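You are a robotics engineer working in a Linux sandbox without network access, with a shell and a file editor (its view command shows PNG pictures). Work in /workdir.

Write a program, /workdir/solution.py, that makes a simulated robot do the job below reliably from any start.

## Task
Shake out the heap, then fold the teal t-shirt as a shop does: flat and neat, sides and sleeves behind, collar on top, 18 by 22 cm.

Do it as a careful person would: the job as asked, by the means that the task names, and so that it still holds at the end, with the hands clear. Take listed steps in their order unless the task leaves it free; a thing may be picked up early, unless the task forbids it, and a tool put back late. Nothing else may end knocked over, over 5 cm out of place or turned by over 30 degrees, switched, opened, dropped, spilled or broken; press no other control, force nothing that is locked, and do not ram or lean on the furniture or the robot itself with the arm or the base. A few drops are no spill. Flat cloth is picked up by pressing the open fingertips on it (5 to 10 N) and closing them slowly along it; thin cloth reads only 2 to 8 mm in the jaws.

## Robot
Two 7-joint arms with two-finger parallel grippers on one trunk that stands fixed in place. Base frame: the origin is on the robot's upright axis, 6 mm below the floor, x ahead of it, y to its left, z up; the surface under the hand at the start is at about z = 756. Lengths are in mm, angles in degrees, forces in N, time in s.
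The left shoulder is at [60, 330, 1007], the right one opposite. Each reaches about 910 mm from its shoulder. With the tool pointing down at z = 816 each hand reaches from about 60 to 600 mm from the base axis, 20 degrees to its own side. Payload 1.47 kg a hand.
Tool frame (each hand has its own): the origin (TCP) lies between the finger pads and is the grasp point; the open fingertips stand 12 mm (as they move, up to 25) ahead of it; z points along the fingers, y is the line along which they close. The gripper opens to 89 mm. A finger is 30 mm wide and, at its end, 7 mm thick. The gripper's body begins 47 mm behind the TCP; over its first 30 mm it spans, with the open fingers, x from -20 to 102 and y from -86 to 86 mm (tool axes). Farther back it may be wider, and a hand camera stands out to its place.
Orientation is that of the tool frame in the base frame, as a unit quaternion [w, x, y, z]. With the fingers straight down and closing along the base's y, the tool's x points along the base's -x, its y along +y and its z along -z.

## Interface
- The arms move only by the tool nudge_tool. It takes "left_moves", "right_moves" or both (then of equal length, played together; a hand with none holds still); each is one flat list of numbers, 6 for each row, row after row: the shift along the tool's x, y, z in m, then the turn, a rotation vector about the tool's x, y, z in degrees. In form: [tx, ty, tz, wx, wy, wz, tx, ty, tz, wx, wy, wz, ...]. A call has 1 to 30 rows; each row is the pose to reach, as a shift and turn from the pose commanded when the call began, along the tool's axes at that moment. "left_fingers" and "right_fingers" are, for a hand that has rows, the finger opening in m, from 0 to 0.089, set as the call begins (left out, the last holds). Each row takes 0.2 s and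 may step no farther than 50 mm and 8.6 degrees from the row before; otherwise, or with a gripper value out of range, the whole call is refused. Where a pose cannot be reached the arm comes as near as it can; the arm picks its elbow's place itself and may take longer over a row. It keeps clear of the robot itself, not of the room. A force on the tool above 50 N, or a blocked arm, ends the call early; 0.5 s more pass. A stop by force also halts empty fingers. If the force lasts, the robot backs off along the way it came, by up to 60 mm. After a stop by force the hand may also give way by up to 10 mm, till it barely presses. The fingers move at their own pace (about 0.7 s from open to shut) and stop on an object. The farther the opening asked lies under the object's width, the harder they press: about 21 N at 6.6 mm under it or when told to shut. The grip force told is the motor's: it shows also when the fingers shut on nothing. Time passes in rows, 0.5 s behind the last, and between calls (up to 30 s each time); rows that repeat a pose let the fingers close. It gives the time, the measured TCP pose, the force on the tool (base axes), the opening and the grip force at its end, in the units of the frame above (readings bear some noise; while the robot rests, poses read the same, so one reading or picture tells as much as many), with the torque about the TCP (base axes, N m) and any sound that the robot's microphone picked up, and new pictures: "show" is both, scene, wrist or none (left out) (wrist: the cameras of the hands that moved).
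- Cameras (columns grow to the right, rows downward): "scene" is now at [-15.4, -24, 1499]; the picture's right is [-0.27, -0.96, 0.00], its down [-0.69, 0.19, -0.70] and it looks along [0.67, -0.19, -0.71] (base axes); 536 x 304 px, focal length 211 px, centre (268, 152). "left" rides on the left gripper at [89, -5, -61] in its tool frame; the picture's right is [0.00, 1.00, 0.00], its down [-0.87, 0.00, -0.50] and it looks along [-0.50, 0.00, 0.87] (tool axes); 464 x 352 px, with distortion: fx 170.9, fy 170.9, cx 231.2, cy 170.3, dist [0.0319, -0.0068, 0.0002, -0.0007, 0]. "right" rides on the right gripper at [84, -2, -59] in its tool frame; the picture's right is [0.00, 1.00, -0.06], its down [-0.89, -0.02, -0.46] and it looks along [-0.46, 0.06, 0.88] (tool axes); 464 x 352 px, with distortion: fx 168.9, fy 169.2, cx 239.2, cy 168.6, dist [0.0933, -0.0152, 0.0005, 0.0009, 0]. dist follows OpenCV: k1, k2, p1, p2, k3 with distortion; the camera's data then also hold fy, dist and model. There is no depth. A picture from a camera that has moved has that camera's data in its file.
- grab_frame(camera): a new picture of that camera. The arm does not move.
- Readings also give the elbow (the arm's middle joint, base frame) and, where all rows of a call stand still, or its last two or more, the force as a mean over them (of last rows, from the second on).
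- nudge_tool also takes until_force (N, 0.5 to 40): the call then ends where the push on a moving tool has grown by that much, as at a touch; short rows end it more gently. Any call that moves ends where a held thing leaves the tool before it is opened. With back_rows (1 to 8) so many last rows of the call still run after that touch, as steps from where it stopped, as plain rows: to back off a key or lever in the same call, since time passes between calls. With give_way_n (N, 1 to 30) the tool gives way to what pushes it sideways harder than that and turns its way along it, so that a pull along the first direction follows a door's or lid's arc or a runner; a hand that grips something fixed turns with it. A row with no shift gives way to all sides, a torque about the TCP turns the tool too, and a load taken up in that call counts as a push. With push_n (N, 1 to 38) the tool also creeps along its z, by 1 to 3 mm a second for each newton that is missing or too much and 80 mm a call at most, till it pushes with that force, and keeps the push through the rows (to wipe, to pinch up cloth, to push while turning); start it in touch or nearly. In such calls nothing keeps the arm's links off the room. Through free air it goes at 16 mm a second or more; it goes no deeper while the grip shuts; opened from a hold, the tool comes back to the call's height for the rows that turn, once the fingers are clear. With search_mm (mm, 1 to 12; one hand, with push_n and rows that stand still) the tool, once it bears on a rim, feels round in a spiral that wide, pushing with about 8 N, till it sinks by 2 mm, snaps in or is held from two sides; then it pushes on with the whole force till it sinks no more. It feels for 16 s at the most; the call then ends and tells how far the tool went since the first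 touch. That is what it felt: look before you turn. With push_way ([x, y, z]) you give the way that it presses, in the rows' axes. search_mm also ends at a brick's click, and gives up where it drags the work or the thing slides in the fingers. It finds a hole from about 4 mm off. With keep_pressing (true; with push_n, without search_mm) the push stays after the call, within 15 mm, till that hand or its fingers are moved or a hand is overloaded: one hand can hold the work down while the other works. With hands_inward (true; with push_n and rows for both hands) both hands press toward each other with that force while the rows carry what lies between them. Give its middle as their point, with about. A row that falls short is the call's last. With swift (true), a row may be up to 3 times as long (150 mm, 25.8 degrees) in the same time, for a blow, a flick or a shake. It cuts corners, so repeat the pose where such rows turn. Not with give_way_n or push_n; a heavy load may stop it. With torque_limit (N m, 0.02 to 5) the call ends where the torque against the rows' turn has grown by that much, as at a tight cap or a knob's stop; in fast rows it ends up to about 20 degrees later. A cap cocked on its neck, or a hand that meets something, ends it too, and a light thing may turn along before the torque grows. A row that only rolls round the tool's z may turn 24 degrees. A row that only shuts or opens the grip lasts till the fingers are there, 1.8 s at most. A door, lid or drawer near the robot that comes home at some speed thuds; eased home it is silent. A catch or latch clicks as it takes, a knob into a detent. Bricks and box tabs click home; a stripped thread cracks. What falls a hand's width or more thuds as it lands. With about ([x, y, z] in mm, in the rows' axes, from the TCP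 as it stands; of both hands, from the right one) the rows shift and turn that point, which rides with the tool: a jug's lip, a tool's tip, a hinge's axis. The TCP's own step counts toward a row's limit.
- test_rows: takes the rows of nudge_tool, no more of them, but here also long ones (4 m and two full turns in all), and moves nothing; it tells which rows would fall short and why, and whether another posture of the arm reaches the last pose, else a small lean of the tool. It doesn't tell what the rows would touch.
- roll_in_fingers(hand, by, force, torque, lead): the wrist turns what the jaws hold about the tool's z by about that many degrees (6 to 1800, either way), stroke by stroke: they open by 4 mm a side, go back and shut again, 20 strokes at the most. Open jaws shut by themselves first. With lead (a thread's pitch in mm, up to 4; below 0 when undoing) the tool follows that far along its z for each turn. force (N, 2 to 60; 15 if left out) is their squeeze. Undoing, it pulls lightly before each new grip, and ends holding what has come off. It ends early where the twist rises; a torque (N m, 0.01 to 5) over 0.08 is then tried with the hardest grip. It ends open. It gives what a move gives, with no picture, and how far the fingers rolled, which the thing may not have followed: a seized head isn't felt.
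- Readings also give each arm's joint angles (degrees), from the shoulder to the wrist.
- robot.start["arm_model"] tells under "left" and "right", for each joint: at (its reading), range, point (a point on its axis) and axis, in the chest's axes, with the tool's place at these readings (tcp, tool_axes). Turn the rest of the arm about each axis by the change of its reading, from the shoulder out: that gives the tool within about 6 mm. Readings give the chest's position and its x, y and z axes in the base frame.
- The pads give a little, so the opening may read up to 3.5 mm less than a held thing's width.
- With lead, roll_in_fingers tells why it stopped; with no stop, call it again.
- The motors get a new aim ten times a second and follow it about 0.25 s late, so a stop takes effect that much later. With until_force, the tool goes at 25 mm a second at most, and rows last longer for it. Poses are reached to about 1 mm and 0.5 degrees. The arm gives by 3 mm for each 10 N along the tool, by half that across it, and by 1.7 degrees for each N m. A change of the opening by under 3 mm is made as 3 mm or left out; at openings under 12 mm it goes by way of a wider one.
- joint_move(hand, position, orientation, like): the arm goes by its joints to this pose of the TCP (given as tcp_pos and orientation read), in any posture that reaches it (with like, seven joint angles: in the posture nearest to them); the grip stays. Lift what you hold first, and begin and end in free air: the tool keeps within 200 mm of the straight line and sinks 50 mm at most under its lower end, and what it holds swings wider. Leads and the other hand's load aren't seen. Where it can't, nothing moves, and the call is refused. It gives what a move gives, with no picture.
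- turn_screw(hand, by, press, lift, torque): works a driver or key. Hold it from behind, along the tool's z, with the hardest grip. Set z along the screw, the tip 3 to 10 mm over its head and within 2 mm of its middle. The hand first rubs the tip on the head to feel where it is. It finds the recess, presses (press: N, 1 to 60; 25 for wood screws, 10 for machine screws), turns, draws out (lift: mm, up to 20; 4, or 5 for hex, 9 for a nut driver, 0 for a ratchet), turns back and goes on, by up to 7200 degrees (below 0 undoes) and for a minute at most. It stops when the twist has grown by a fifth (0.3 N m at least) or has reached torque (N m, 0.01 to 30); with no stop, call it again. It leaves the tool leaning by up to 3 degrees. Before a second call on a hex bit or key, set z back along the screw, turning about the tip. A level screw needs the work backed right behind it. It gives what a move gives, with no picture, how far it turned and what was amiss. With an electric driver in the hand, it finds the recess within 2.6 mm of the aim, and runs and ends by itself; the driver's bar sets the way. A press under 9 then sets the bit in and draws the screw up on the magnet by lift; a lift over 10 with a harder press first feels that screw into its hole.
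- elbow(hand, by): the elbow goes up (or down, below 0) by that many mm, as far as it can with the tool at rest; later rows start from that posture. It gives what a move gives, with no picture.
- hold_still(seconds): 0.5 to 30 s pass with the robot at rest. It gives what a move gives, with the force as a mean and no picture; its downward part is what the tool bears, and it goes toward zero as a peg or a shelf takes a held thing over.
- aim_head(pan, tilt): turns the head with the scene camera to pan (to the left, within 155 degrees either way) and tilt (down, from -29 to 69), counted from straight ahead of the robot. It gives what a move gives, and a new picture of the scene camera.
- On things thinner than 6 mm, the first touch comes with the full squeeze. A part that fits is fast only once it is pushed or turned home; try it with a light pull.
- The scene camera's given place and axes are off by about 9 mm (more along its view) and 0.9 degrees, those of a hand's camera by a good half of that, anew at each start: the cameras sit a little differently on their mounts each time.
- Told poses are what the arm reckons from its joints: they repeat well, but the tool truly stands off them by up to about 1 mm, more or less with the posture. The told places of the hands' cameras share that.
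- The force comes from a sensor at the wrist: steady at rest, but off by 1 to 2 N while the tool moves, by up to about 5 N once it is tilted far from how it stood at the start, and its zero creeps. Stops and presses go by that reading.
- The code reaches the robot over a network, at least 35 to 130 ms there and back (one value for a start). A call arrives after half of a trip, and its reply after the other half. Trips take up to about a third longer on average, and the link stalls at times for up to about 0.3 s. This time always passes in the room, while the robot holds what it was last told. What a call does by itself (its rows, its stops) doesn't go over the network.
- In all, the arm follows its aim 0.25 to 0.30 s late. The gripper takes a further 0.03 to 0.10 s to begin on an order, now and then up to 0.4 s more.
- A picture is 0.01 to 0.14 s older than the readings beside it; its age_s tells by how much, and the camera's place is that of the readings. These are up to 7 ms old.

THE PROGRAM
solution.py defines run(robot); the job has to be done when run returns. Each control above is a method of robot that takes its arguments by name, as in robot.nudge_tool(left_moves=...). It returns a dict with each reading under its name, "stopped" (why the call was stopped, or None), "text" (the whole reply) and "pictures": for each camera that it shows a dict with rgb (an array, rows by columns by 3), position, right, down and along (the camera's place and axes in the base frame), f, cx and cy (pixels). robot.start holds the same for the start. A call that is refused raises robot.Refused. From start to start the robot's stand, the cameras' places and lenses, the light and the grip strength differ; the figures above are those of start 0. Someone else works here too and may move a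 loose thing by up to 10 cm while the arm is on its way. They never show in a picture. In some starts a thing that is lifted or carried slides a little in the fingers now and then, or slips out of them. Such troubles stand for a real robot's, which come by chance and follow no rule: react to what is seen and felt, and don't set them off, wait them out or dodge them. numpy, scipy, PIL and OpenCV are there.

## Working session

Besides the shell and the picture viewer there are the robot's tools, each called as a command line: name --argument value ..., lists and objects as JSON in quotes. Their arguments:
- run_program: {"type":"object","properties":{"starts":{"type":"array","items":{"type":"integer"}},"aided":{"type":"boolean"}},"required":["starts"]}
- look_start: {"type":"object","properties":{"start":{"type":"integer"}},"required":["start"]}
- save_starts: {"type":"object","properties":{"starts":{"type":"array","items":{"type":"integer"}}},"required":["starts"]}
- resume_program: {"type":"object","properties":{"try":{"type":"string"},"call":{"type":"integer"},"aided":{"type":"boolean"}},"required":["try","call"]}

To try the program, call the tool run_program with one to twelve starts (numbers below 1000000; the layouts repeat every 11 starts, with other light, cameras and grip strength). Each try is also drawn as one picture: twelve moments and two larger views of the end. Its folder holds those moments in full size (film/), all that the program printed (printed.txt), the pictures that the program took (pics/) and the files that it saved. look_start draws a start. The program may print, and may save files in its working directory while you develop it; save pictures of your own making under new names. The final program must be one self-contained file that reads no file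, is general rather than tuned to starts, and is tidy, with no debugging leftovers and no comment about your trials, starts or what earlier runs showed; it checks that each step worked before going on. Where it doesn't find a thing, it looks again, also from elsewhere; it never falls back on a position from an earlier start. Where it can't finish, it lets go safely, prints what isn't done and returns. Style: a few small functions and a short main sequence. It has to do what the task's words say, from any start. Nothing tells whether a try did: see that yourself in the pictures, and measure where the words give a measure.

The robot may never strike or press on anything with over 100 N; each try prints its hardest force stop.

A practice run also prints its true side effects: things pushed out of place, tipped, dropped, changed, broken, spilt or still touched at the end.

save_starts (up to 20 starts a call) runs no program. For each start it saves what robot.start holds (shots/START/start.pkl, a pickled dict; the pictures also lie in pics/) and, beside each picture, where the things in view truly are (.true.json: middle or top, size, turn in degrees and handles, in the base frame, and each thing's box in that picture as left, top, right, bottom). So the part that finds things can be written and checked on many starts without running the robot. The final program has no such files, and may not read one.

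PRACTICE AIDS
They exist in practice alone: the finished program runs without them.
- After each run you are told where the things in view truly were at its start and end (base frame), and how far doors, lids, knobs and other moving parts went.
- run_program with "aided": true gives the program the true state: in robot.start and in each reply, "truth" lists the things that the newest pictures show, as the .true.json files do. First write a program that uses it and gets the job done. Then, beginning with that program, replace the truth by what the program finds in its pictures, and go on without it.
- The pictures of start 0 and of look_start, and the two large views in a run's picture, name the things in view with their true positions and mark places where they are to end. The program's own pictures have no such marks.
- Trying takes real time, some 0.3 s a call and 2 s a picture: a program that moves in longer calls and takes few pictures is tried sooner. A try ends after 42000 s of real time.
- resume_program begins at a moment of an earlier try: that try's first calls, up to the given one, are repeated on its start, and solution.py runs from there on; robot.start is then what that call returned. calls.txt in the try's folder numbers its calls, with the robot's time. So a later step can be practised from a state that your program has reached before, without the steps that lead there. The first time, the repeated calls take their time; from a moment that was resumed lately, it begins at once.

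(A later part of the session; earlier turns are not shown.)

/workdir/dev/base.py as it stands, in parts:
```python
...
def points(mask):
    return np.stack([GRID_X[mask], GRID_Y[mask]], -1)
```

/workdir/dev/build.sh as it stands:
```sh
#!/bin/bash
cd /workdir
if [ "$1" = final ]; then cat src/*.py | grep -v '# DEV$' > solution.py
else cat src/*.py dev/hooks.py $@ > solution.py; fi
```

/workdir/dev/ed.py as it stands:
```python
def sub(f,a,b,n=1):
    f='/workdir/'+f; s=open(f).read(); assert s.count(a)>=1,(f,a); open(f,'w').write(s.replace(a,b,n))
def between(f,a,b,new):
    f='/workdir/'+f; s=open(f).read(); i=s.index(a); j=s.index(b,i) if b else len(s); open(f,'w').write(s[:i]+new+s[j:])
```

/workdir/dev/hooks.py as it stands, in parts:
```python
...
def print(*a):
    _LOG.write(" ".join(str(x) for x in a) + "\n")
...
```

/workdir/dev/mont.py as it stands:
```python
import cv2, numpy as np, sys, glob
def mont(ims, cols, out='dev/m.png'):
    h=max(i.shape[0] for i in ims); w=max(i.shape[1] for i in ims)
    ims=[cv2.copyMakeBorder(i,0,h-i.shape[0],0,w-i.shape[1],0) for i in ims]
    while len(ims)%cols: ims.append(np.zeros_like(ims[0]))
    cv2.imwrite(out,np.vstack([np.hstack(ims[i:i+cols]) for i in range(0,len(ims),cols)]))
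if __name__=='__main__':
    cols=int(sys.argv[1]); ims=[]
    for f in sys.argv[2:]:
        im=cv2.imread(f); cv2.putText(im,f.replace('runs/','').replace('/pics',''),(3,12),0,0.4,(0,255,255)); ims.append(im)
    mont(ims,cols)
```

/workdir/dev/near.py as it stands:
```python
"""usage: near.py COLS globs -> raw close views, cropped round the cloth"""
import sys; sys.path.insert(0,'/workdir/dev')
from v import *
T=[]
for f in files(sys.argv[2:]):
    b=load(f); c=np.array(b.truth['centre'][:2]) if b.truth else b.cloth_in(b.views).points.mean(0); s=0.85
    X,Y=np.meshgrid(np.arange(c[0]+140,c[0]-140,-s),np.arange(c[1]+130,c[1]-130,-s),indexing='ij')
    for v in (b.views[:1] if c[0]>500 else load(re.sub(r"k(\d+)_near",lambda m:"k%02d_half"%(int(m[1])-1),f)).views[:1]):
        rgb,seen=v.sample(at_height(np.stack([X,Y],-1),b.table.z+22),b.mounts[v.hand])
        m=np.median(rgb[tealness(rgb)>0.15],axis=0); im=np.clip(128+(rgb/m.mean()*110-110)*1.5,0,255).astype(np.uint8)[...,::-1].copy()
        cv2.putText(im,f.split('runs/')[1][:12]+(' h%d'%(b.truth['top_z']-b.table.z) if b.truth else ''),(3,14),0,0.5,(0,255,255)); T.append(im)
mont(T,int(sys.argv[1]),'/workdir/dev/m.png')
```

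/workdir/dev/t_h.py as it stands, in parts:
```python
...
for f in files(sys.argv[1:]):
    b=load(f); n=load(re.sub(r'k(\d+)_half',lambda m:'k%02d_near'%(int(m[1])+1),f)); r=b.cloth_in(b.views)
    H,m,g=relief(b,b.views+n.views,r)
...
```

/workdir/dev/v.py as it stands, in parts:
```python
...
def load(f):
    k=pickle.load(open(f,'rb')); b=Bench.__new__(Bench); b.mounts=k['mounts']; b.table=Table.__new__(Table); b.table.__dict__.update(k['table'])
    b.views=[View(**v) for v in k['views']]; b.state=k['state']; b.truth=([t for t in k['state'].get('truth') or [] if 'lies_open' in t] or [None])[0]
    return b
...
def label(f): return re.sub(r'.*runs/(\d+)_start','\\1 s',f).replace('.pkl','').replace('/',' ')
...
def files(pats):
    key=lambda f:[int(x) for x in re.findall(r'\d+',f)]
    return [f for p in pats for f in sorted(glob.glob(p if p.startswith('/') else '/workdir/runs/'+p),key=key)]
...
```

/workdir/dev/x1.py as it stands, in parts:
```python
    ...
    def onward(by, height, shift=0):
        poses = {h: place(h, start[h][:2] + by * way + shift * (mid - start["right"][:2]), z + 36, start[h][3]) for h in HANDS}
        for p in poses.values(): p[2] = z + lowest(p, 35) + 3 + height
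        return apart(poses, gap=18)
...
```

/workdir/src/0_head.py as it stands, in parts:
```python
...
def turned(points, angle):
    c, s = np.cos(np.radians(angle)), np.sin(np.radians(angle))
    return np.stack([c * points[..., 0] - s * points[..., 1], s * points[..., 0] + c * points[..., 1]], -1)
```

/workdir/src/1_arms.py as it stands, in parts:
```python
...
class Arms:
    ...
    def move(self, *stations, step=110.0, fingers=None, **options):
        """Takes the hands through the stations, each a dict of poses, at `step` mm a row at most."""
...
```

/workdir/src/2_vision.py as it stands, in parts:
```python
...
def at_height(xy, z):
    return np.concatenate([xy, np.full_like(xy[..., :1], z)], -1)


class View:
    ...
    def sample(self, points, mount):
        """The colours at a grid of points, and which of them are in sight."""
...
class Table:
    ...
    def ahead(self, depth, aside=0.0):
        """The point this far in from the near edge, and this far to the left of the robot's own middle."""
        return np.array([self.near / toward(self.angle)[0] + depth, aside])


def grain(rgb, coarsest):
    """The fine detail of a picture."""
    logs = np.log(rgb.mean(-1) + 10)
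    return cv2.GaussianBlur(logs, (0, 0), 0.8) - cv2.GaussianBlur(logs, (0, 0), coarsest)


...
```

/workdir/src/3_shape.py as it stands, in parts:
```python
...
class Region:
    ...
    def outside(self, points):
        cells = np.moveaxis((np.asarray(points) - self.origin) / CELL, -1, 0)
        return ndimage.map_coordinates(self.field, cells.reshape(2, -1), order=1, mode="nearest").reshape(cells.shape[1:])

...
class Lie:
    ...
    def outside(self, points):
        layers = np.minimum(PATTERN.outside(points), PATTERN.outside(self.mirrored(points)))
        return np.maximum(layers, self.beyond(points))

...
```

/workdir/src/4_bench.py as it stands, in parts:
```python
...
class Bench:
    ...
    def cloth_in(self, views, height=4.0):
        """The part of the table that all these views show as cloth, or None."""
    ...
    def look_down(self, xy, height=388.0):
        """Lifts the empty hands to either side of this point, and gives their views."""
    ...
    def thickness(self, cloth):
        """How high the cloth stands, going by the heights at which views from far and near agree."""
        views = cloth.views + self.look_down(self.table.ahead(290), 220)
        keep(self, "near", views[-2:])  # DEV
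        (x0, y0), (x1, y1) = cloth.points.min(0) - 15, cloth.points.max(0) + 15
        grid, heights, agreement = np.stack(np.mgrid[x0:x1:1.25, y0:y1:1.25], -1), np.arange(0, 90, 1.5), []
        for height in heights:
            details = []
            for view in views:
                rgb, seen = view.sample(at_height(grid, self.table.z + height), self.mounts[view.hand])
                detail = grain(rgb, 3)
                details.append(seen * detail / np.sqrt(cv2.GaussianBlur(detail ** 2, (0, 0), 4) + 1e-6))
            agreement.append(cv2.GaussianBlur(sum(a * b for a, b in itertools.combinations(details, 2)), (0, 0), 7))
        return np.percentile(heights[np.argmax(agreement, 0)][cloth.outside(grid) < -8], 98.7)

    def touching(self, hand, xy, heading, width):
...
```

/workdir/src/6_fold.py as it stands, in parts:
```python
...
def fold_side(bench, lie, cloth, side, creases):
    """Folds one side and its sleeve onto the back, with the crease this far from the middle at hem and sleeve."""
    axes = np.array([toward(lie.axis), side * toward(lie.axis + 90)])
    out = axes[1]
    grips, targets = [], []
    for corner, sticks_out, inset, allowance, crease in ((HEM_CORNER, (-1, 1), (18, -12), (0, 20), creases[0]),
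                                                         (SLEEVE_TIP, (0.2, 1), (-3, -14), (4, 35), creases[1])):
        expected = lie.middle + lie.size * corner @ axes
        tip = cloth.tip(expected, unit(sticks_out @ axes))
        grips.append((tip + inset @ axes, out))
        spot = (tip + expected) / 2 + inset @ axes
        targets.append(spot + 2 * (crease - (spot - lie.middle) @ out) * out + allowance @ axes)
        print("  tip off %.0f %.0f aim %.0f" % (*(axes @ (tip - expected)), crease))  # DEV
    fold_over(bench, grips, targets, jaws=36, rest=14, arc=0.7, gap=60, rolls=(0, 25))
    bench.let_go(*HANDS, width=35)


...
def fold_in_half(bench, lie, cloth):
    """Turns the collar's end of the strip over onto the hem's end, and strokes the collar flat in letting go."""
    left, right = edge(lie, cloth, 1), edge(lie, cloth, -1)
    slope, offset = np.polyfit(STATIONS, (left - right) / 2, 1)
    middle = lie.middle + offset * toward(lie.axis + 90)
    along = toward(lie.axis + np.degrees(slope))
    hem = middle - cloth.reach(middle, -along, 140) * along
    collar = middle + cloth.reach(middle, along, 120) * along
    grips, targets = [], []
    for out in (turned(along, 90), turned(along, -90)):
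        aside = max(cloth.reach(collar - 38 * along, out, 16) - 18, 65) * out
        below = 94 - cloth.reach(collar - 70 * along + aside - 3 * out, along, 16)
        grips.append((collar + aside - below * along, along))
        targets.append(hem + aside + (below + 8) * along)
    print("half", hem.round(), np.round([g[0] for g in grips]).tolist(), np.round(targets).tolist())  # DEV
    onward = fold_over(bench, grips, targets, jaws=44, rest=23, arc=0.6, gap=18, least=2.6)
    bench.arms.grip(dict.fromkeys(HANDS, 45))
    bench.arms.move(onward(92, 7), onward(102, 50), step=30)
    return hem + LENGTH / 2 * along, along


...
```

View /workdir/dev/m.png

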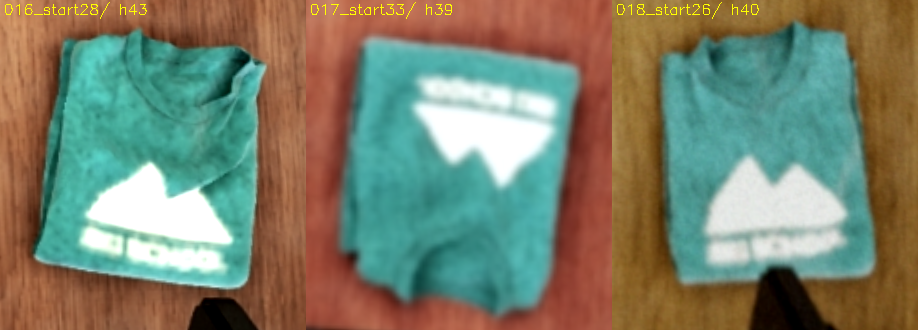

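```bash
cd /workdir && cat > dev/t_h2.py <<'EOF'
import sys; sys.path.insert(0,'/workdir/dev')
from v import *
from multiprocessing import Pool
def relief(self,views,cloth):
        (x0, y0), (x1, y1) = cloth.points.min(0) - 15, cloth.points.max(0) + 15
        grid, heights, agreement = np.stack(np.mgrid[x0:x1:1.25, y0:y1:1.25], -1), np.arange(0, 90, 1.5), []
        for height in heights:
            details = []
            for view in views:
                rgb, seen = view.sample(at_height(grid, self.table.z + height), self.mounts[view.hand])
                detail = grain(rgb, 3)
                details.append(seen * detail / np.sqrt(cv2.GaussianBlur(detail ** 2, (0, 0), 4) + 1e-6))
            agreement.append(cv2.GaussianBlur(sum(a * b for a, b in itertools.combinations(details, 2)), (0, 0), 7))
        return heights[np.argmax(agreement, 0)], cloth.outside(grid) < -8, np.max(agreement,0)
def one(f):
    try:
        b=load(f); n=load(re.sub(r'k(\d+)_half',lambda m:'k%02d_near'%(int(m[1])+1),f)); r=b.cloth_in(b.views)
    except Exception as e: return None
    H,m,A=relief(b,b.views+n.views,r)
    _, sides, angle = cv2.minAreaRect(r.points.astype(np.float32))
    O=ndimage.grey_opening(H*m,size=9); M=ndimage.median_filter(H*m,size=15)
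    return (round(b.truth['top_z']-b.table.z) if b.truth else 0,label(f)[:7],np.sort(sides).round(),np.percentile(H[m],[95,97,98.7]).round(),'open',O.max(),np.percentile(O[m],98),'med',M.max(),np.percentile(M[m],98))
with Pool(8) as p:
    R=[r for r in p.map(one,files(sys.argv[1:])) if r]
for r in sorted(R,key=lambda r:r[0]): print(*r)
EOF
nproc; python dev/t_h2.py '01[234678]_start*/k*_half.pkl'
```

```text
2
32 013 s11 [189. 237.] [28. 28. 28.] open 67.5 28.5 med 67.5 28.5
32 014 s30 [180. 219.] [28. 30. 30.] open 30.0 30.0 med 30.0 30.0
33 013 s0  [192. 223.] [32. 33. 33.] open 33.0 33.0 med 33.0 33.0
33 013 s7  [192. 228.] [33. 33. 33.] open 34.5 33.0 med 34.5 33.0
34 012 s0  [197. 212.] [33. 33. 33.] open 33.0 33.0 med 33.0 33.0
34 014 s31 [182. 214.] [32. 33. 33.] open 33.0 33.0 med 33.0 33.0
36 014 s24 [174. 230.] [32. 32. 62.] open 31.5 31.5 med 61.5 31.5
37 012 s3  [190. 216.] [33. 34. 36.] open 37.5 34.5 med 42.0 34.5
37 013 s4  [183. 231.] [34. 34. 36.] open 36.0 34.5 med 36.0 34.5
37 014 s24 [196. 212.] [38. 40. 52.] open 37.5 37.5 med 75.0 37.5
38 012 s11 [188. 215.] [34. 34. 36.] open 37.5 36.0 med 37.5 34.5
38 013 s2  [182. 228.] [34. 34. 34.] open 34.5 34.5 med 39.0 34.5
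38 013 s5  [184. 236.] [38. 38. 39.] open 39.0 37.5 med 39.0 39.0
38 014 s22 [178. 230.] [36. 38. 42.] open 73.5 37.5 med 73.5 37.5
38 014 s23 [174. 210.] [36. 36. 38.] open 37.5 36.0 med 37.5 36.0
38 014 s27 [179. 222.] [32. 32. 33.] open 33.0 31.5 med 33.0 31.5
39 013 s8  [191. 228.] [36. 38. 38.] open 37.5 37.5 med 37.5 37.5
39 014 s33 [187. 233.] [36. 36. 39.] open 40.5 39.0 med 40.5 37.5
39 017 s33 [183. 225.] [34. 36. 38.] open 37.5 36.0 med 37.5 36.0
40 013 s6  [176. 216.] [34. 34. 44.] open 34.5 34.5 med 43.5 34.5
40 013 s10 [194. 216.] [33. 34. 38.] open 39.0 36.0 med 39.0 36.0
40 014 s25 [177. 220.] [34. 34. 39.] open 40.5 34.5 med 40.5 34.5
40 014 s29 [182. 225.] [33. 34. 39.] open 40.5 34.5 med 40.5 34.5
41 013 s1  [191. 223.] [36. 36. 38.] open 37.5 37.5 med 37.5 37.5
41 014 s24 [176. 224.] [34. 52. 60.] open 60.0 31.5 med 60.0 33.0
41 014 s24 [182. 221.] [72. 76. 78.] open 76.5 73.5 med 76.5 73.5
41 018 s26 [174. 218.] [39. 40. 57.] open 46.5 39.0 med 46.5 39.0
42 012 s2  [187. 204.] [39. 39. 40.] open 48.0 39.0 med 49.5 39.0
42 014 s23 [166. 209.] [40. 40. 76.] open 75.0 40.5 med 75.0 40.5
42 014 s32 [188. 220.] [32. 32. 32.] open 31.5 31.5 med 33.0 31.5
43 012 s1  [184. 215.] [34. 38. 42.] open 42.0 36.0 med 43.5 37.5
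43 014 s23 [190. 218.] [34. 36. 36.] open 36.0 36.0 med 36.0 36.0
43 016 s28 [176. 213.] [36. 38. 39.] open 39.0 37.5 med 39.0 37.5
45 014 s26 [174. 210.] [36. 36. 36.] open 37.5 36.0 med 37.5 36.0
47 012 s8  [184. 210.] [44. 44. 44.] open 43.5 43.5 med 43.5 43.5
48 014 s28 [182. 208.] [39. 39. 39.] open 40.5 39.0 med 40.5 39.0
50 012 s6  [187. 212.] [44. 45. 46.] open 46.5 45.0 med 46.5 45.0
51 013 s9  [183. 212.] [36. 36. 45.] open 49.5 36.0 med 49.5 36.0
61 012 s9  [196. 212.] [48. 50. 56.] open 55.5 49.5 med 55.5 49.5
```

```bash
cd /workdir && cp -r src dev/old/src_014 && PYTHONPATH=dev python - <<'EOF'
from ed import *
sub('src/6_fold.py', '''    bench.arms.move(onward(92, 7), onward(102, 50), step=30)
''', '''    bench.arms.move(onward(15, 30), onward(60, 22), onward(95, 10), onward(105, 60), step=30)
''')
sub('src/6_fold.py', '''    grips, targets = [], []
    for out in (turned(along, 90), turned(along, -90)):''', '''    grips, targets, short = [], [], 1 if along[0] < 0 else 11
    for out in (turned(along, 90), turned(along, -90)):''')
sub('src/6_fold.py', "(below + 8) * along", "(below + short) * along")
sub('src/4_bench.py', "self.look_down(self.table.ahead(290), 220)", "self.look_down(cloth.points.mean(0) + [30, 0], 240)")
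sub('src/4_bench.py', '''        return np.percentile(heights[np.argmax(agreement, 0)][cloth.outside(grid) < -8], 98.7)
''', '''        inside = cloth.outside(grid) < -8
        return np.percentile(ndimage.grey_opening(heights[np.argmax(agreement, 0)] * inside, size=9)[inside], 98)
''')
EOF
cat dev/mock.py | head -80; dev/build.sh; cd /tmp && mkdir -p mk && cd mk && (time python /workdir/dev/mock.py 1 down) 2>&1 | tail -20
```

```text
"""Kinematic dry run: scripted cloth shapes rendered into the cameras."""
import sys, os, pickle, copy, numpy as np, cv2
from scipy.spatial.transform import Rotation as Ro
os.makedirs('/tmp/mock',exist_ok=True); os.chdir('/tmp/mock')
G={}; exec(open('/workdir/solution.py').read(),G)
start=int(sys.argv[1]); face=int(sys.argv[2])
class Robot:
    class Refused(Exception): pass
    def __init__(s):
        s.start=pickle.load(open(f'/workdir/shots/{start}/start.pkl','rb')); s.st=copy.deepcopy(s.start); s.shape=None; s.white=None
        s.mount={}
        for h in G['HANDS']:
            p=s.start['pictures'][h]; R=s.R(h).as_matrix(); s.mount[h]={k:R.T@(p[k]-(np.array(s.st[h+'_tcp_pos']) if k=='position' else 0)) for k in ('position','right','down','along')}
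    def R(s,h): return Ro.from_quat(np.roll(s.st[h+'_orientation'],-1))
    def nudge_tool(s,**k):
        s.st=dict(s.st); s.st['stopped']=None; s.st['text']=''; n=0
        for h in G['HANDS']:
            if h+'_moves' not in k: assert h+'_fingers' not in k; continue
            rows=np.array(k[h+'_moves']).reshape(-1,6); assert 1<=len(rows)<=30 and n in (0,len(rows)); n=len(rows); m=3 if k.get('swift') else 1
            prev=np.zeros(6)
            for r in rows:
                assert np.linalg.norm(r[:3]-prev[:3])<=0.05*m,r-prev
                assert np.degrees((Ro.from_rotvec(prev[3:],degrees=True).inv()*Ro.from_rotvec(r[3:],degrees=True)).magnitude())<=8.6*m,(r,prev)
                prev=r
            R=s.R(h); p=np.array(s.st[h+'_tcp_pos']); d=R.apply(r[:3]*1000)
            if k.get('until_force'):
                s.st['stopped']='as much as was asked'; d=d*0.3
                if d[2]<-5: d[2]=768-p[2]
            old=G['bearing'](G['leaning'](-lean(R)).apply(R.apply([1,0,0])))-G['azimuth'](h,p)
            j=list(s.st[h+'_joint angles'])
            for r in rows:
                R2=R*Ro.from_rotvec(r[3:],degrees=True); new=G['bearing'](G['leaning'](-lean(R2)).apply(R2.apply([1,0,0])))-G['azimuth'](h,p+R.apply(r[:3]*1000))
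                j[6]+=G['SIDE'][h]*G['wrap'](new-old); old=new
                if abs(j[6])>160: print('J7',h,j[6],s.st['clock'])
            s.st[h+'_joint angles']=j
            s.st[h+'_tcp_pos']=list(p+d); s.st[h+'_orientation']=list(np.roll(R2.as_quat(),1))
            if h+'_fingers' in k: s.st[h+'_width']=max(k[h+'_fingers']*1000,4)
        s.st['clock']=round(s.st['clock']+0.6+0.2*n+(1.7 if k.get('push_n') else 0),1)
        return s.st
    def joint_move(s,**k): print('JOINT MOVE',k['hand']); return s.st
    def aim_head(s,**k): return s.st
    def hold_still(s,**k): return s.st
    def grab_frame(s,camera):
        p=dict(s.start['pictures'][camera]); p['dist']=None
        if camera!='scene':
            R=s.R(camera).as_matrix()
            for k,v in s.mount[camera].items(): p[k]=R@v+(np.array(s.st[camera+'_tcp_pos']) if k=='position' else 0)
        H,W=p['rgb'].shape[:2]; v,u=np.mgrid[:H,:W]
        d=p['along']+((u-p['cx'])/p['f'])[...,None]*p['right']+((v-p['cy'])/p.get('fy',p['f']))[...,None]*p['down']
        xy=(p['position']+d*((758-p['position'][2])/np.minimum(d[...,2:],-1e-3)))[...,:2]
        im=np.full((H,W,3),(60,55,50),np.uint8); im[(np.abs(xy[...,1])<400)&(np.abs(xy[...,0]-580)<350)]=(170,130,90)
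        im[s.shape(xy)]=(70,140,145)
        if s.white is not None: im[s.white(xy)]=(220,220,220)
        p['rgb']=im; return dict(s.st,pictures={camera:p})
def lean(R):
    z=R.apply([0,0,1]); return np.degrees(np.arccos(np.clip(-z[2],-1,1)))*G['unit'](z[:2])
r=Robot()
blob=lambda c,a,b:(lambda xy:np.abs(xy[...,0]-c[0])/a+np.abs(xy[...,1]-c[1])/b<1)
def lie(*p):
    l=G['Lie'](*p); return lambda xy:l.outside(l.in_pattern(xy))<0
r.shape=blob((600,-220),110,100)
def after(name,fn):
    f=G[name]
    def g(*a,**k):
        out=f(*a,**k); fn(*a); return out
    G[name]=g
cnt=dict(lay=0,down=0,fold=0); ax=180 if face else 0; tw=G['toward'](ax); tn=G['toward'](ax+90)
def laid(b,h,*a):
    cnt['lay']+=1; p=b.arms.position(h); L=300 if cnt['lay']==1 else 500; r.shape=blob((p[0],p[1]-G['SIDE'][h]*L/2),90,L/2)
def down(*a):
    cnt['down']+=1; r.shape=(lie(560,-20,218,1,66,138) if face else lie(420,-20,-38,1,66,222)) if cnt['down']==1 else lie(510,0,ax,1)
def folded(*a):
    cnt['fold']+=1
    strip=lambda lo,hi:(lambda xy:(np.abs((xy-[510,0])@tn)<90)&((xy-[510,0])@tw>lo)&((xy-[510,0])@tw<hi))
    r.shape=[lie(510,0,ax,1,90,90),strip(-215,210),strip(-215,5)][min(cnt['fold'],3)-1]
    if cnt['fold']==3: r.white=blob(np.array([510,0])-tw*90,50,50)
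after('shake_and_lay',laid); after('lay_down',down); after('fold_over',folded)
G['Bench'].thickness=lambda s,c:35
G['run'](r)
print(open('log.txt').read())
Traceback (most recent call last):
  File "/workdir/dev/mock.py", line 6, in <module>
    start=int(sys.argv[1]); face=int(sys.argv[2])
                                 ~~~^^^^^^^^^^^^^
ValueError: invalid literal for int() with base 10: 'down'

real	0m0.301s
user	0m0.460s
sys	0m0.044s
```

```bash
cd /workdir && for f in 0 1; do python dev/mock.py 1 $f 2>&1 | cut -c1-150 | grep -v '^over\|^pinched' | tail -8; done; cat dev/sum.py
```

```text
half [296.  -1.] [[695.0, 71.0], [695.0, -71.0]] [[331.0, 70.0], [331.0, -72.0]]
plan 210 left (0, 1) [695.  71. 758.  90.   0.   0.]
folded    t 109.7 r 3 | l [331, 70, 782, 90, 0, 0] w 4 F [0.0, 0.0, 0.0] | r [331, -72, 782, -90, 0, 0] w 4 F [0.0, 0.0, 0.0]
UNTANGLE right [87.0, -47.8, -45.6, 119.1, -32.1, 97.2, 56.581255499663484]
KEEP 12_half t 114.5 []
END 218 x 178 fill 1.00 print 5056 h 35 fault 0.36
Folded to 178 by 218 mm, 35 mm high, filling 100% of that rectangle

half [723.   0.] [[324.0, -73.0], [325.0, 71.0]] [[699.0, -72.0], [698.0, 72.0]]
plan 181 left (1, 0) [325.  71. 758.  90.   0.   0.]
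folded    t 110.3 r 3 | l [698, 72, 782, 90, 0, 0] w 4 F [0.0, 0.0, 0.0] | r [699, -72, 782, -90, 0, 0] w 4 F [0.0, 0.0, 0.0]
UNTANGLE right [87.0, -47.8, -45.6, 119.1, -32.1, 97.2, 45.988831518487956]
KEEP 12_half t 115.1 []
END 220 x 179 fill 0.99 print 5056 h 35 fault 0.36
Folded to 179 by 220 mm, 35 mm high, filling 99% of that rectangle

import sys,re,glob
run=sys.argv[1]; sel=sys.argv[2:]
for d in sorted(glob.glob(f'/workdir/runs/{run}_start*'),key=lambda d:int(d.split('start')[1])):
    n=d.split('start')[1]
    if sel and n not in sel: continue
    out=[]
    for l in open(d+'/log.txt'):
        w=l.split()
        if not w: continue
        if w[0]=='KEEP':
            if not re.search('close|hanging|placed|diag',w[1]):
                o=re.search(r'\[\((\S+),',l); out.append(f"{w[1].replace('_survey','')}@{float(w[3]):.0f}({o.group(1) if o else ''})")
        elif w[0]=='pinched': pass
        elif w[0]=='taut': out.append('T'+w[1])
        elif w[0]=='down': out.append('D')
        elif w[0]=='folded': out.append('FOLD')
        elif w[0] in('Trying','Not','A'): out.append('!'+l.strip().split(':',1)[1].strip()[:48]+'!')
        elif w[0] in('TIGHT','SHORT','STOPPED'): out.append(w[0][:2]+':'+w[2][:1 if w[0]=='SHORT' else 14])
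        elif w[0] in('END','UNTANGLE'): out.append(l.strip() if w[0]=='END' else 'U')
        elif w[0]=='end': out.append('END '+re.sub(r'np.float64|array','',l[4:].strip())[:70])
    print(n+':',' '.join(o for i,o in enumerate(out) if i==0 or o not in out[max(0,i-2):i] or o[0]!='S')[:3000])
```

run_program --starts '[34,35,36,37,38,39,40,41,42,43,44,45]'

```text
start 34: the program ran to its end; ended at 182 s after 98 calls; force stops 0; side effects: none; picture: runs/019_start34/film.png
truly, at the start (base frame, mm): teal t-shirt middle [576.0, -271.0, 787.0], its own corners (two of the hem, then the upper outer ends) [[495.0, -270.0, 755.0], [567.0, -265.0, 755.0], [610.0, -376.0, 755.0], [528.0, -190.0, 755.0]], the middle of its top edge [659.0, -303.0, 757.0], 20% lying open
truly, at the end (base frame, mm): teal t-shirt middle [624.0, -10.0, 768.0], its own corners (two of the hem, then the upper outer ends) [[707.0, 7.0, 769.0], [708.0, -28.0, 762.0], [632.0, 19.0, 772.0], [637.0, -49.0, 763.0]], the middle of its top edge [730.0, 9.0, 761.0], 25% lying open

start 35: the program ran to its end; ended at 410 s after 218 calls; force stops 0; side effects: none; picture: runs/019_start35/film.png
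truly, at the start (base frame, mm): teal t-shirt middle [616.0, -117.0, 785.0], its own corners (two of the hem, then the upper outer ends) [[536.0, -133.0, 753.0], [606.0, -112.0, 753.0], [673.0, -211.0, 753.0], [550.0, -49.0, 753.0]], the middle of its top edge [703.0, -129.0, 755.0], 20% lying open
truly, at the end (base frame, mm): teal t-shirt middle [615.0, 9.0, 766.0], its own corners (two of the hem, then the upper outer ends) [[704.0, 60.0, 767.0], [703.0, -21.0, 764.0], [625.0, 58.0, 771.0], [631.0, -41.0, 764.0]], the middle of its top edge [724.0, 3.0, 764.0], 24% lying open

start 36: the program ran to its end; ended at 158 s after 85 calls; force stops 0; side effects: none; picture: runs/019_start36/film.png
truly, at the start (base frame, mm): teal t-shirt middle [616.0, -201.0, 790.0], its own corners (two of the hem, then the upper outer ends) [[535.0, -198.0, 758.0], [607.0, -194.0, 758.0], [650.0, -306.0, 758.0], [568.0, -119.0, 758.0]], the middle of its top edge [698.0, -233.0, 760.0], 20% lying open
truly, at the end (base frame, mm): teal t-shirt middle [664.0, 6.0, 771.0], its own corners (two of the hem, then the upper outer ends) [[751.0, 41.0, 770.0], [744.0, -1.0, 769.0], [687.0, 49.0, 775.0], [669.0, 9.0, 762.0]], the middle of its top edge [768.0, 7.0, 760.0], 25% lying open

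start 37: the program ran to its end; ended at 139 s after 83 calls; force stops 0; side effects: none; picture: runs/019_start37/film.png
truly, at the start (base frame, mm): teal t-shirt middle [600.0, -184.0, 792.0], its own corners (two of the hem, then the upper outer ends) [[519.0, -192.0, 760.0], [590.0, -179.0, 760.0], [646.0, -284.0, 760.0], [542.0, -109.0, 760.0]], the middle of its top edge [685.0, -206.0, 762.0], 20% lying open
truly, at the end (base frame, mm): teal t-shirt middle [600.0, -11.0, 772.0], its own corners (two of the hem, then the upper outer ends) [[692.0, 2.0, 773.0], [685.0, -46.0, 770.0], [615.0, 43.0, 776.0], [605.0, -60.0, 768.0]], the middle of its top edge [709.0, -25.0, 761.0], 26% lying open

start 38: the program ran to its end; ended at 309 s after 171 calls; force stops 0; side effects: none; picture: runs/019_start38/film.png
truly, at the start (base frame, mm): teal t-shirt middle [609.0, -191.0, 780.0], its own corners (two of the hem, then the upper outer ends) [[690.0, -179.0, 748.0], [619.0, -196.0, 748.0], [559.0, -92.0, 748.0], [670.0, -263.0, 748.0]], the middle of its top edge [523.0, -172.0, 750.0], 20% lying open
truly, at the end (base frame, mm): teal t-shirt middle [620.0, -14.0, 759.0], its own corners (two of the hem, then the upper outer ends) [[705.0, 24.0, 760.0], [713.0, -44.0, 761.0], [635.0, 17.0, 757.0], [625.0, -21.0, 752.0]], the middle of its top edge [726.0, -17.0, 749.0], 26% lying open

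start 39: the program ran to its end; ended at 142 s after 84 calls; force stops 0; side effects: none; picture: runs/019_start39/film.png
truly, at the start (base frame, mm): teal t-shirt middle [602.0, -182.0, 780.0], its own corners (two of the hem, then the upper outer ends) [[682.0, -170.0, 748.0], [612.0, -187.0, 748.0], [551.0, -84.0, 748.0], [663.0, -254.0, 748.0]], the middle of its top edge [516.0, -164.0, 750.0], 20% lying open
truly, at the end (base frame, mm): teal t-shirt middle [615.0, 6.0, 760.0], its own corners (two of the hem, then the upper outer ends) [[705.0, 18.0, 758.0], [701.0, -16.0, 755.0], [625.0, 37.0, 760.0], [623.0, -18.0, 755.0]], the middle of its top edge [721.0, 0.0, 756.0], 24% lying open

start 40: the program ran to its end; ended at 164 s after 92 calls; force stops 0; side effects: none; picture: runs/019_start40/film.png
truly, at the start (base frame, mm): teal t-shirt middle [602.0, -129.0, 782.0], its own corners (two of the hem, then the upper outer ends) [[523.0, -145.0, 751.0], [592.0, -125.0, 751.0], [658.0, -225.0, 750.0], [539.0, -60.0, 750.0]], the middle of its top edge [690.0, -144.0, 752.0], 20% lying open
truly, at the end (base frame, mm): teal t-shirt middle [610.0, 1.0, 762.0], its own corners (two of the hem, then the upper outer ends) [[704.0, 25.0, 756.0], [695.0, -25.0, 760.0], [610.0, 46.0, 768.0], [624.0, -12.0, 754.0]], the middle of its top edge [712.0, -12.0, 776.0], 25% lying open

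start 41: the program ran to its end; ended at 691 s after 392 calls; force stops 0; side effects: none; picture: runs/019_start41/film.png
truly, at the start (base frame, mm): teal t-shirt middle [572.0, -233.0, 788.0], its own corners (two of the hem, then the upper outer ends) [[653.0, -230.0, 756.0], [581.0, -239.0, 756.0], [532.0, -130.0, 756.0], [624.0, -311.0, 756.0]], the middle of its top edge [488.0, -205.0, 758.0], 20% lying open
truly, at the end (base frame, mm): teal t-shirt middle [613.0, 0.0, 769.0], its own corners (two of the hem, then the upper outer ends) [[696.0, 26.0, 766.0], [694.0, -20.0, 764.0], [640.0, -12.0, 768.0], [627.0, 19.0, 759.0]], the middle of its top edge [726.0, -1.0, 757.0], 26% lying open

start 42: the program ran to its end; ended at 907 s after 495 calls; force stops 0; side effects: none; picture: runs/019_start42/film.png
truly, at the start (base frame, mm): teal t-shirt middle [561.0, -248.0, 780.0], its own corners (two of the hem, then the upper outer ends) [[642.0, -248.0, 748.0], [570.0, -255.0, 748.0], [524.0, -144.0, 748.0], [611.0, -328.0, 748.0]], the middle of its top edge [478.0, -218.0, 750.0], 20% lying open
truly, at the end (base frame, mm): teal t-shirt middle [621.0, 8.0, 760.0], its own corners (two of the hem, then the upper outer ends) [[713.0, 41.0, 761.0], [707.0, -45.0, 758.0], [636.0, 44.0, 765.0], [626.0, -38.0, 757.0]], the middle of its top edge [729.0, 13.0, 748.0], 26% lying open

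start 43: the program ran to its end; ended at 558 s after 304 calls; force stops 0; side effects: none; picture: runs/019_start43/film.png
truly, at the start (base frame, mm): teal t-shirt middle [593.0, -212.0, 785.0], its own corners (two of the hem, then the upper outer ends) [[512.0, -217.0, 753.0], [584.0, -206.0, 753.0], [636.0, -314.0, 753.0], [538.0, -135.0, 753.0]], the middle of its top edge [678.0, -237.0, 755.0], 20% lying open
truly, at the end (base frame, mm): teal t-shirt middle [621.0, -10.0, 767.0], its own corners (two of the hem, then the upper outer ends) [[704.0, -7.0, 763.0], [701.0, -37.0, 766.0], [649.0, 20.0, 771.0], [627.0, -27.0, 763.0]], the middle of its top edge [714.0, -29.0, 767.0], 24% lying open

start 44: the program ran to its end; ended at 174 s after 104 calls; force stops 0; side effects: none; picture: runs/019_start44/film.png
truly, at the start (base frame, mm): teal t-shirt middle [615.0, -243.0, 793.0], its own corners (two of the hem, then the upper outer ends) [[541.0, -202.0, 757.0], [579.0, -228.0, 758.0], [669.0, -261.0, 757.0], [576.0, -170.0, 757.0]], the middle of its top edge [630.0, -207.0, 757.0], 17% lying open
truly, at the end (base frame, mm): teal t-shirt middle [427.0, -1.0, 769.0], its own corners (two of the hem, then the upper outer ends) [[342.0, -35.0, 766.0], [343.0, 37.0, 764.0], [413.0, -30.0, 772.0], [447.0, -49.0, 770.0]], the middle of its top edge [319.0, -5.0, 757.0], 27% lying open

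start 45: the program ran to its end; ended at 468 s after 271 calls; force stops 0; side effects: none; picture: runs/019_start45/film.png
truly, at the start (base frame, mm): teal t-shirt middle [576.0, -271.0, 787.0], its own corners (two of the hem, then the upper outer ends) [[495.0, -270.0, 755.0], [567.0, -265.0, 755.0], [610.0, -376.0, 755.0], [528.0, -190.0, 755.0]], the middle of its top edge [659.0, -303.0, 757.0], 20% lying open
truly, at the end (base frame, mm): teal t-shirt middle [623.0, -1.0, 767.0], its own corners (two of the hem, then the upper outer ends) [[709.0, 22.0, 767.0], [704.0, -25.0, 763.0], [643.0, 40.0, 769.0], [662.0, -48.0, 763.0]], the middle of its top edge [730.0, -6.0, 756.0], 26% lying open
```

```bash
cd /workdir; python dev/sum.py 019 | sed 's/()//g'
```

```text
34: 01@12 03_laid@30 T497 D D U 06@60 T378 D 07@83 T362 D 08@107 FOLD U 09_side1@134 FOLD 10_side2@155 FOLD U 11_half@176 12_near@179 END 215 x 183 fill 0.91 print 8916 h 44 fault 0.96
35: 01@14 03_laid@34 T483 D D 06@60 T356 D 07@84 FOLD U 08_side1@109 FOLD 09_side2@129 FOLD U 10_half@152 11_near@155 END 230 x 192 fill 0.89 print 8936 h 56 fault 1.82 12@158 14_laid@178 16_laid@198 T529 D D 19@222 T335 D U 20@249 T274 D 21@275 23_laid@294 T498 D D 26@319 T361 D 27@345 FOLD U 28_side1@368 FOLD 29_side2@384 FOLD 30_half@404 31_near@407 END 210 x 181 fill 0.91 print 9376 h 34 fault 0.68
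36: 01@12 SH:r 03_laid@32 T534 D D U 06@61 T380 D 07@84 FOLD U 08_side1@109 FOLD 09_side2@127 FOLD U 10_half@151 11_near@154 END 214 x 181 fill 0.90 print 9360 h 36 fault 0.66
37: 01@12 03_laid@31 T479 D D 06@52 T373 D 07@76 FOLD U 08_side1@97 FOLD 09_side2@112 FOLD 10_half@134 11_near@136 END 219 x 181 fill 0.93 print 8948 h 39 fault 0.64
38: 01@12 03_laid@29 T478 D D U 06@56 T346 D 07@79 FOLD U 08_side1@104 FOLD 09_side2@121 FOLD U 10_half@145 11_near@148 END 216 x 176 fill 0.92 print 8868 h 68 fault 2.68 12@151 14_laid@165 16_laid@188 T534 D D 19@214 T371 D 20@236 FOLD U 21_side1@258 FOLD U 22_side2@282 FOLD U 23_half@303 24_near@306 END 217 x 184 fill 0.92 print 8584 h 32 fault 0.31
39: 01@12 03_laid@30 T472 D D 06@54 T362 D 07@78 FOLD U 08_side1@98 FOLD 09_side2@116 FOLD U 10_half@137 11_near@139 END 211 x 175 fill 0.95 print 9852 h 36 fault 0.64
40: 01@13 03_laid@33 T482 D D 06@55 T351 D 07@82 FOLD 08_side1@110 FOLD 09_side2@135 FOLD U 10_half@158 11_near@160 END 214 x 182 fill 0.93 print 8892 h 33 fault 0.43
41: 01@13 03_laid@30 T476 D D 06@55 T340 D 07@79 T373 D 08@100 FOLD 09_side1@120 FOLD 10_side2@137 FOLD U U 11_half@164 12_near@167 END 217 x 178 fill 0.93 print 8568 h 45 fault 1.07 13@170 15_laid@186 17_laid@206 T451 19_laid@228 T523 D 22@252 24_laid@266 T519 D 27@288 29_laid@304 T515 D U 32@328 34_laid@344 T516 D 37@366 39_laid@382 T518 D 42@401 44_laid@416 T531 D 47@434 49_laid@449 T543 D U 52@471 54_laid@487 T526 D !the shirt could not be spread flat! U 57@514 T293 D 58@540 60_laid@556 T539 D D 63@578 T303 D 64@603 T345 D 65@627 FOLD U 66_side1@648 FOLD 67_side2@666 FOLD 68_half@685 69_near@688 END 228 x 182 fill 0.90 print 8356 h 34 fault 0.57
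42: 01@14 03_laid@32 T485 D D 06@61 T350 D 07@86 FOLD U 08_side1@108 FOLD 09_side2@127 FOLD U 10_half@150 11_near@153 END 230 x 185 fill 0.89 print 9472 h 60 fault 2.14 12@157 14_laid@173 16_laid@193 T477 D U 19@218 21_laid@233 T547 D 24@260 26_laid@278 T543 D D 29@309 31_laid@326 T482 D U 34@354 T308 D 35@384 37_laid@400 T515 D D 40@421 42_laid@437 T520 D D 45@461 47_laid@477 T467 D D !the shirt could not be spread flat! 50@503 52_laid@521 T516 D D 55@548 57_laid@565 T439 59_laid@587 T504 D D 62@612 64_laid@628 T516 D D 67@653 69_laid@672 T506 D D U 72@700 74_laid@717 T521 D D 77@743 79_laid@761 T514 D D 82@782 T275 D U 83@807 T377 D !the shirt could not be spread flat! U 84@834 FOLD U 85_side1@856 FOLD 86_side2@875 FOLD U 87_half@901 88_near@904 END 214 x 191 fill 0.91 print 9280 h 33 fault 0.75
43: 01@12 SH:r 03_laid@32 05_laid@55 T538 D D 08@79 T348 D 09@103 FOLD U U 10_side1@127 FOLD 11_side2@142 FOLD U 12_half@165 13_near@168 END 235 x 175 fill 0.90 print 9328 h 56 fault 1.82 14@171 16_laid@190 18_laid@212 T517 D U 21@232 23_laid@246 T542 D D 26@276 T364 D 27@300 FOLD U 28_side1@320 FOLD 29_side2@339 FOLD U 30_half@362 31_near@364 END 229 x 185 fill 0.91 print 9380 h 68 fault 2.68 32@367 SH:r 34_laid@386 36_laid@406 38_laid@426 T492 D D U 41@458 T317 D 42@482 FOLD 43_side1@499 FOLD U 44_side2@527 FOLD U U 45_half@552 46_near@555 END 211 x 181 fill 0.90 print 8992 h 45 fault 1.07
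44: 01@12 SH:r 03_laid@26 05_laid@50 T545 D 08@72 T363 D 09@98 FOLD 10_side1@124 FOLD 11_side2@144 FOLD U 12_half@168 13_near@170 END 224 x 192 fill 0.91 print 8808 h 36 fault 0.86
45: 01@12 03_laid@32 T479 D D 06@58 T353 D U 07@86 FOLD U 08_side1@115 FOLD U 09_side2@139 FOLD U 10_half@163 11_near@165 END 224 x 178 fill 0.89 print 9112 h 50 fault 1.39 12@168 14_laid@184 16_laid@201 18_laid@221 20_laid@240 T434 D U 23@265 25_laid@281 T542 D U 28@302 T327 D 29@326 31_laid@341 T477 D D 34@369 T325 D 35@394 FOLD U 36_side1@421 FOLD 37_side2@442 FOLD U 38_half@462 39_near@465 END 223 x 181 fill 0.93 print 8972 h 33 fault 0.22
```

```bash
cd /workdir && python dev/near.py 5 '019_start*/k*_near.pkl'
```

```text
(no output)
```

View /workdir/dev/m.png

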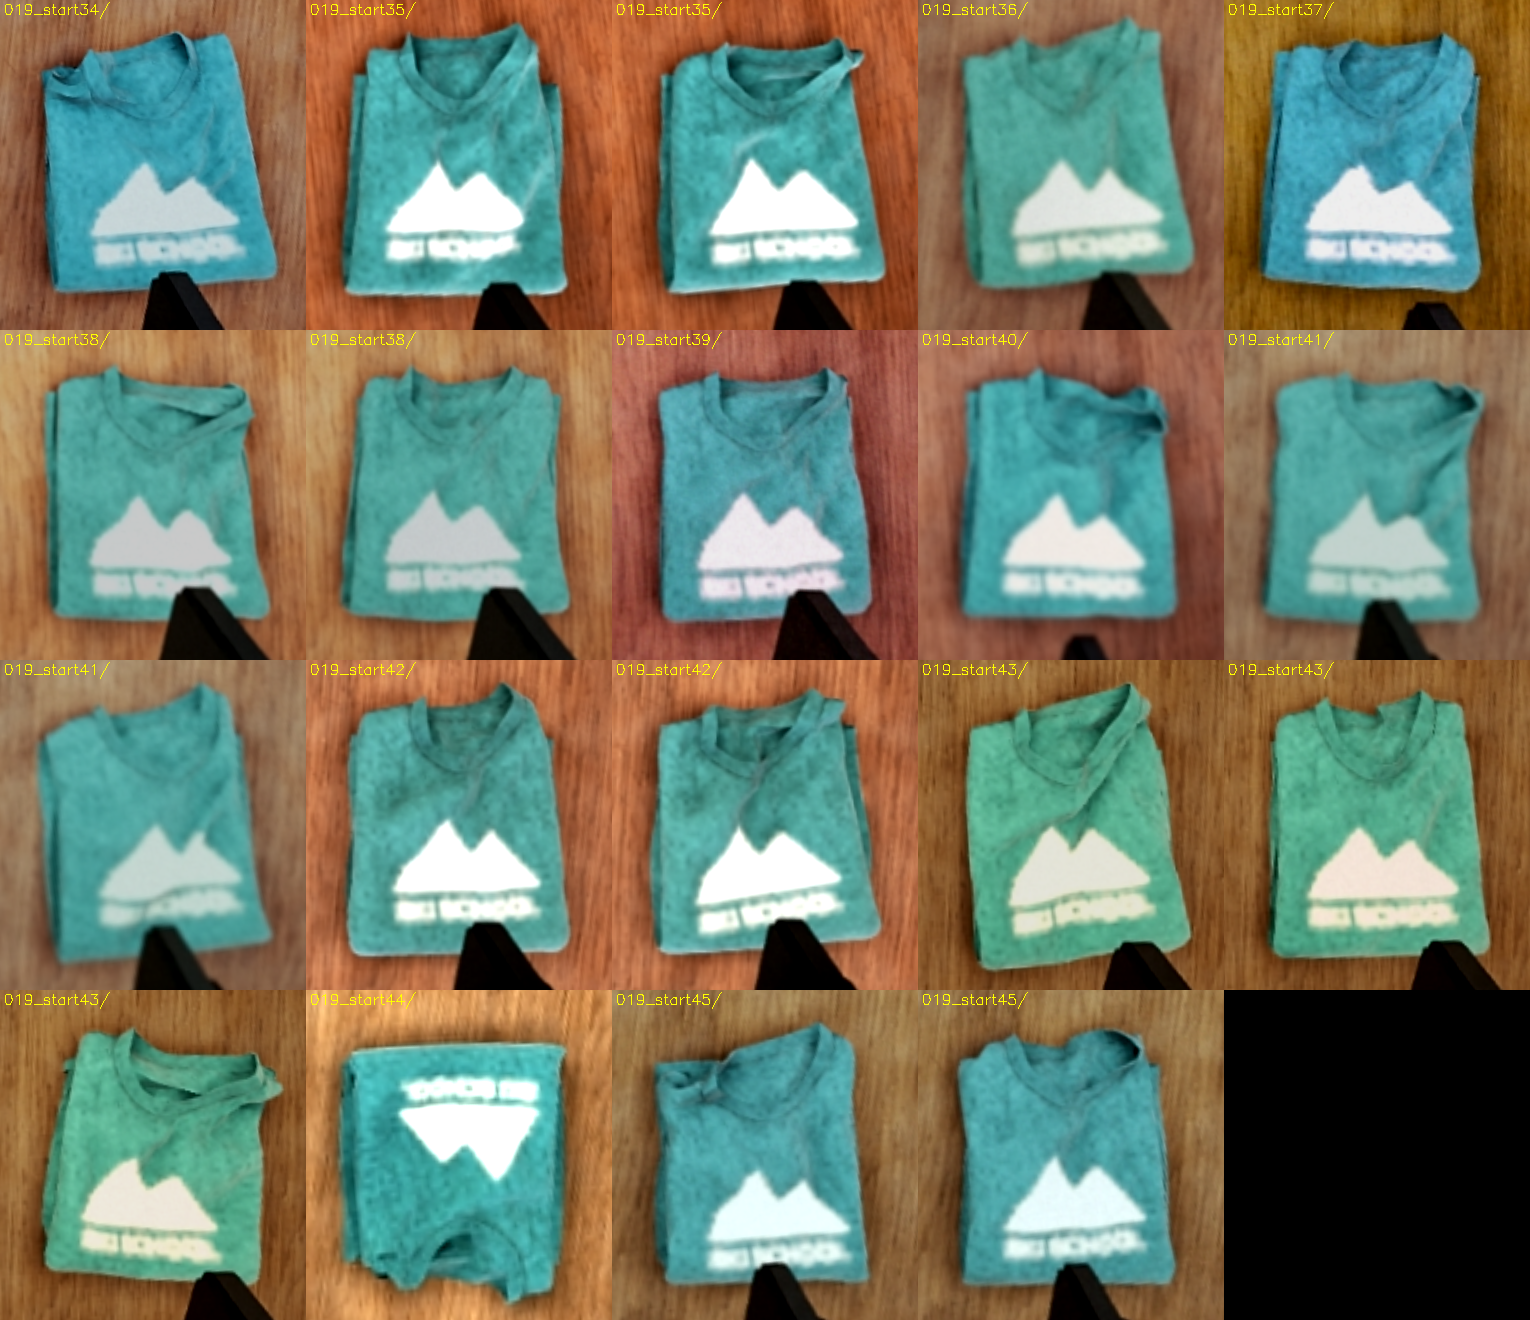

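```bash
cd /workdir && python dev/t_h.py '019_start*/k*_half.pkl'
```

```text
019 s34 None [26. 32. 38. 40. 45.]
019 s35 None [26. 32. 34. 48. 81.]
019 s35 None [27. 34. 36. 36. 52.]
019 s36 None [24. 32. 36. 36. 39.]
019 s37 None [28. 36. 39. 39. 44.]
019 s38 None [27. 33. 34. 40. 81.]
019 s38 None [26. 30. 32. 32. 88.]
019 s39 None [28. 34. 36. 36. 38.]
019 s40 None [27. 32. 32. 33. 36.]
019 s41 None [28. 33. 34. 38. 80.]
019 s41 None [27. 33. 34. 34. 36.]
019 s42 None [27. 33. 34. 64. 86.]
019 s42 None [26. 32. 33. 33. 34.]
019 s43 None [28. 38. 40. 52. 76.]
019 s43 None [26. 33. 63. 75. 87.]
019 s43 None [30. 34. 36. 38. 50.]
019 s44 None [27. 34. 36. 36. 36.]
019 s45 None [27. 34. 39. 48. 78.]
019 s45 None [26. 32. 32. 33. 39.]
```

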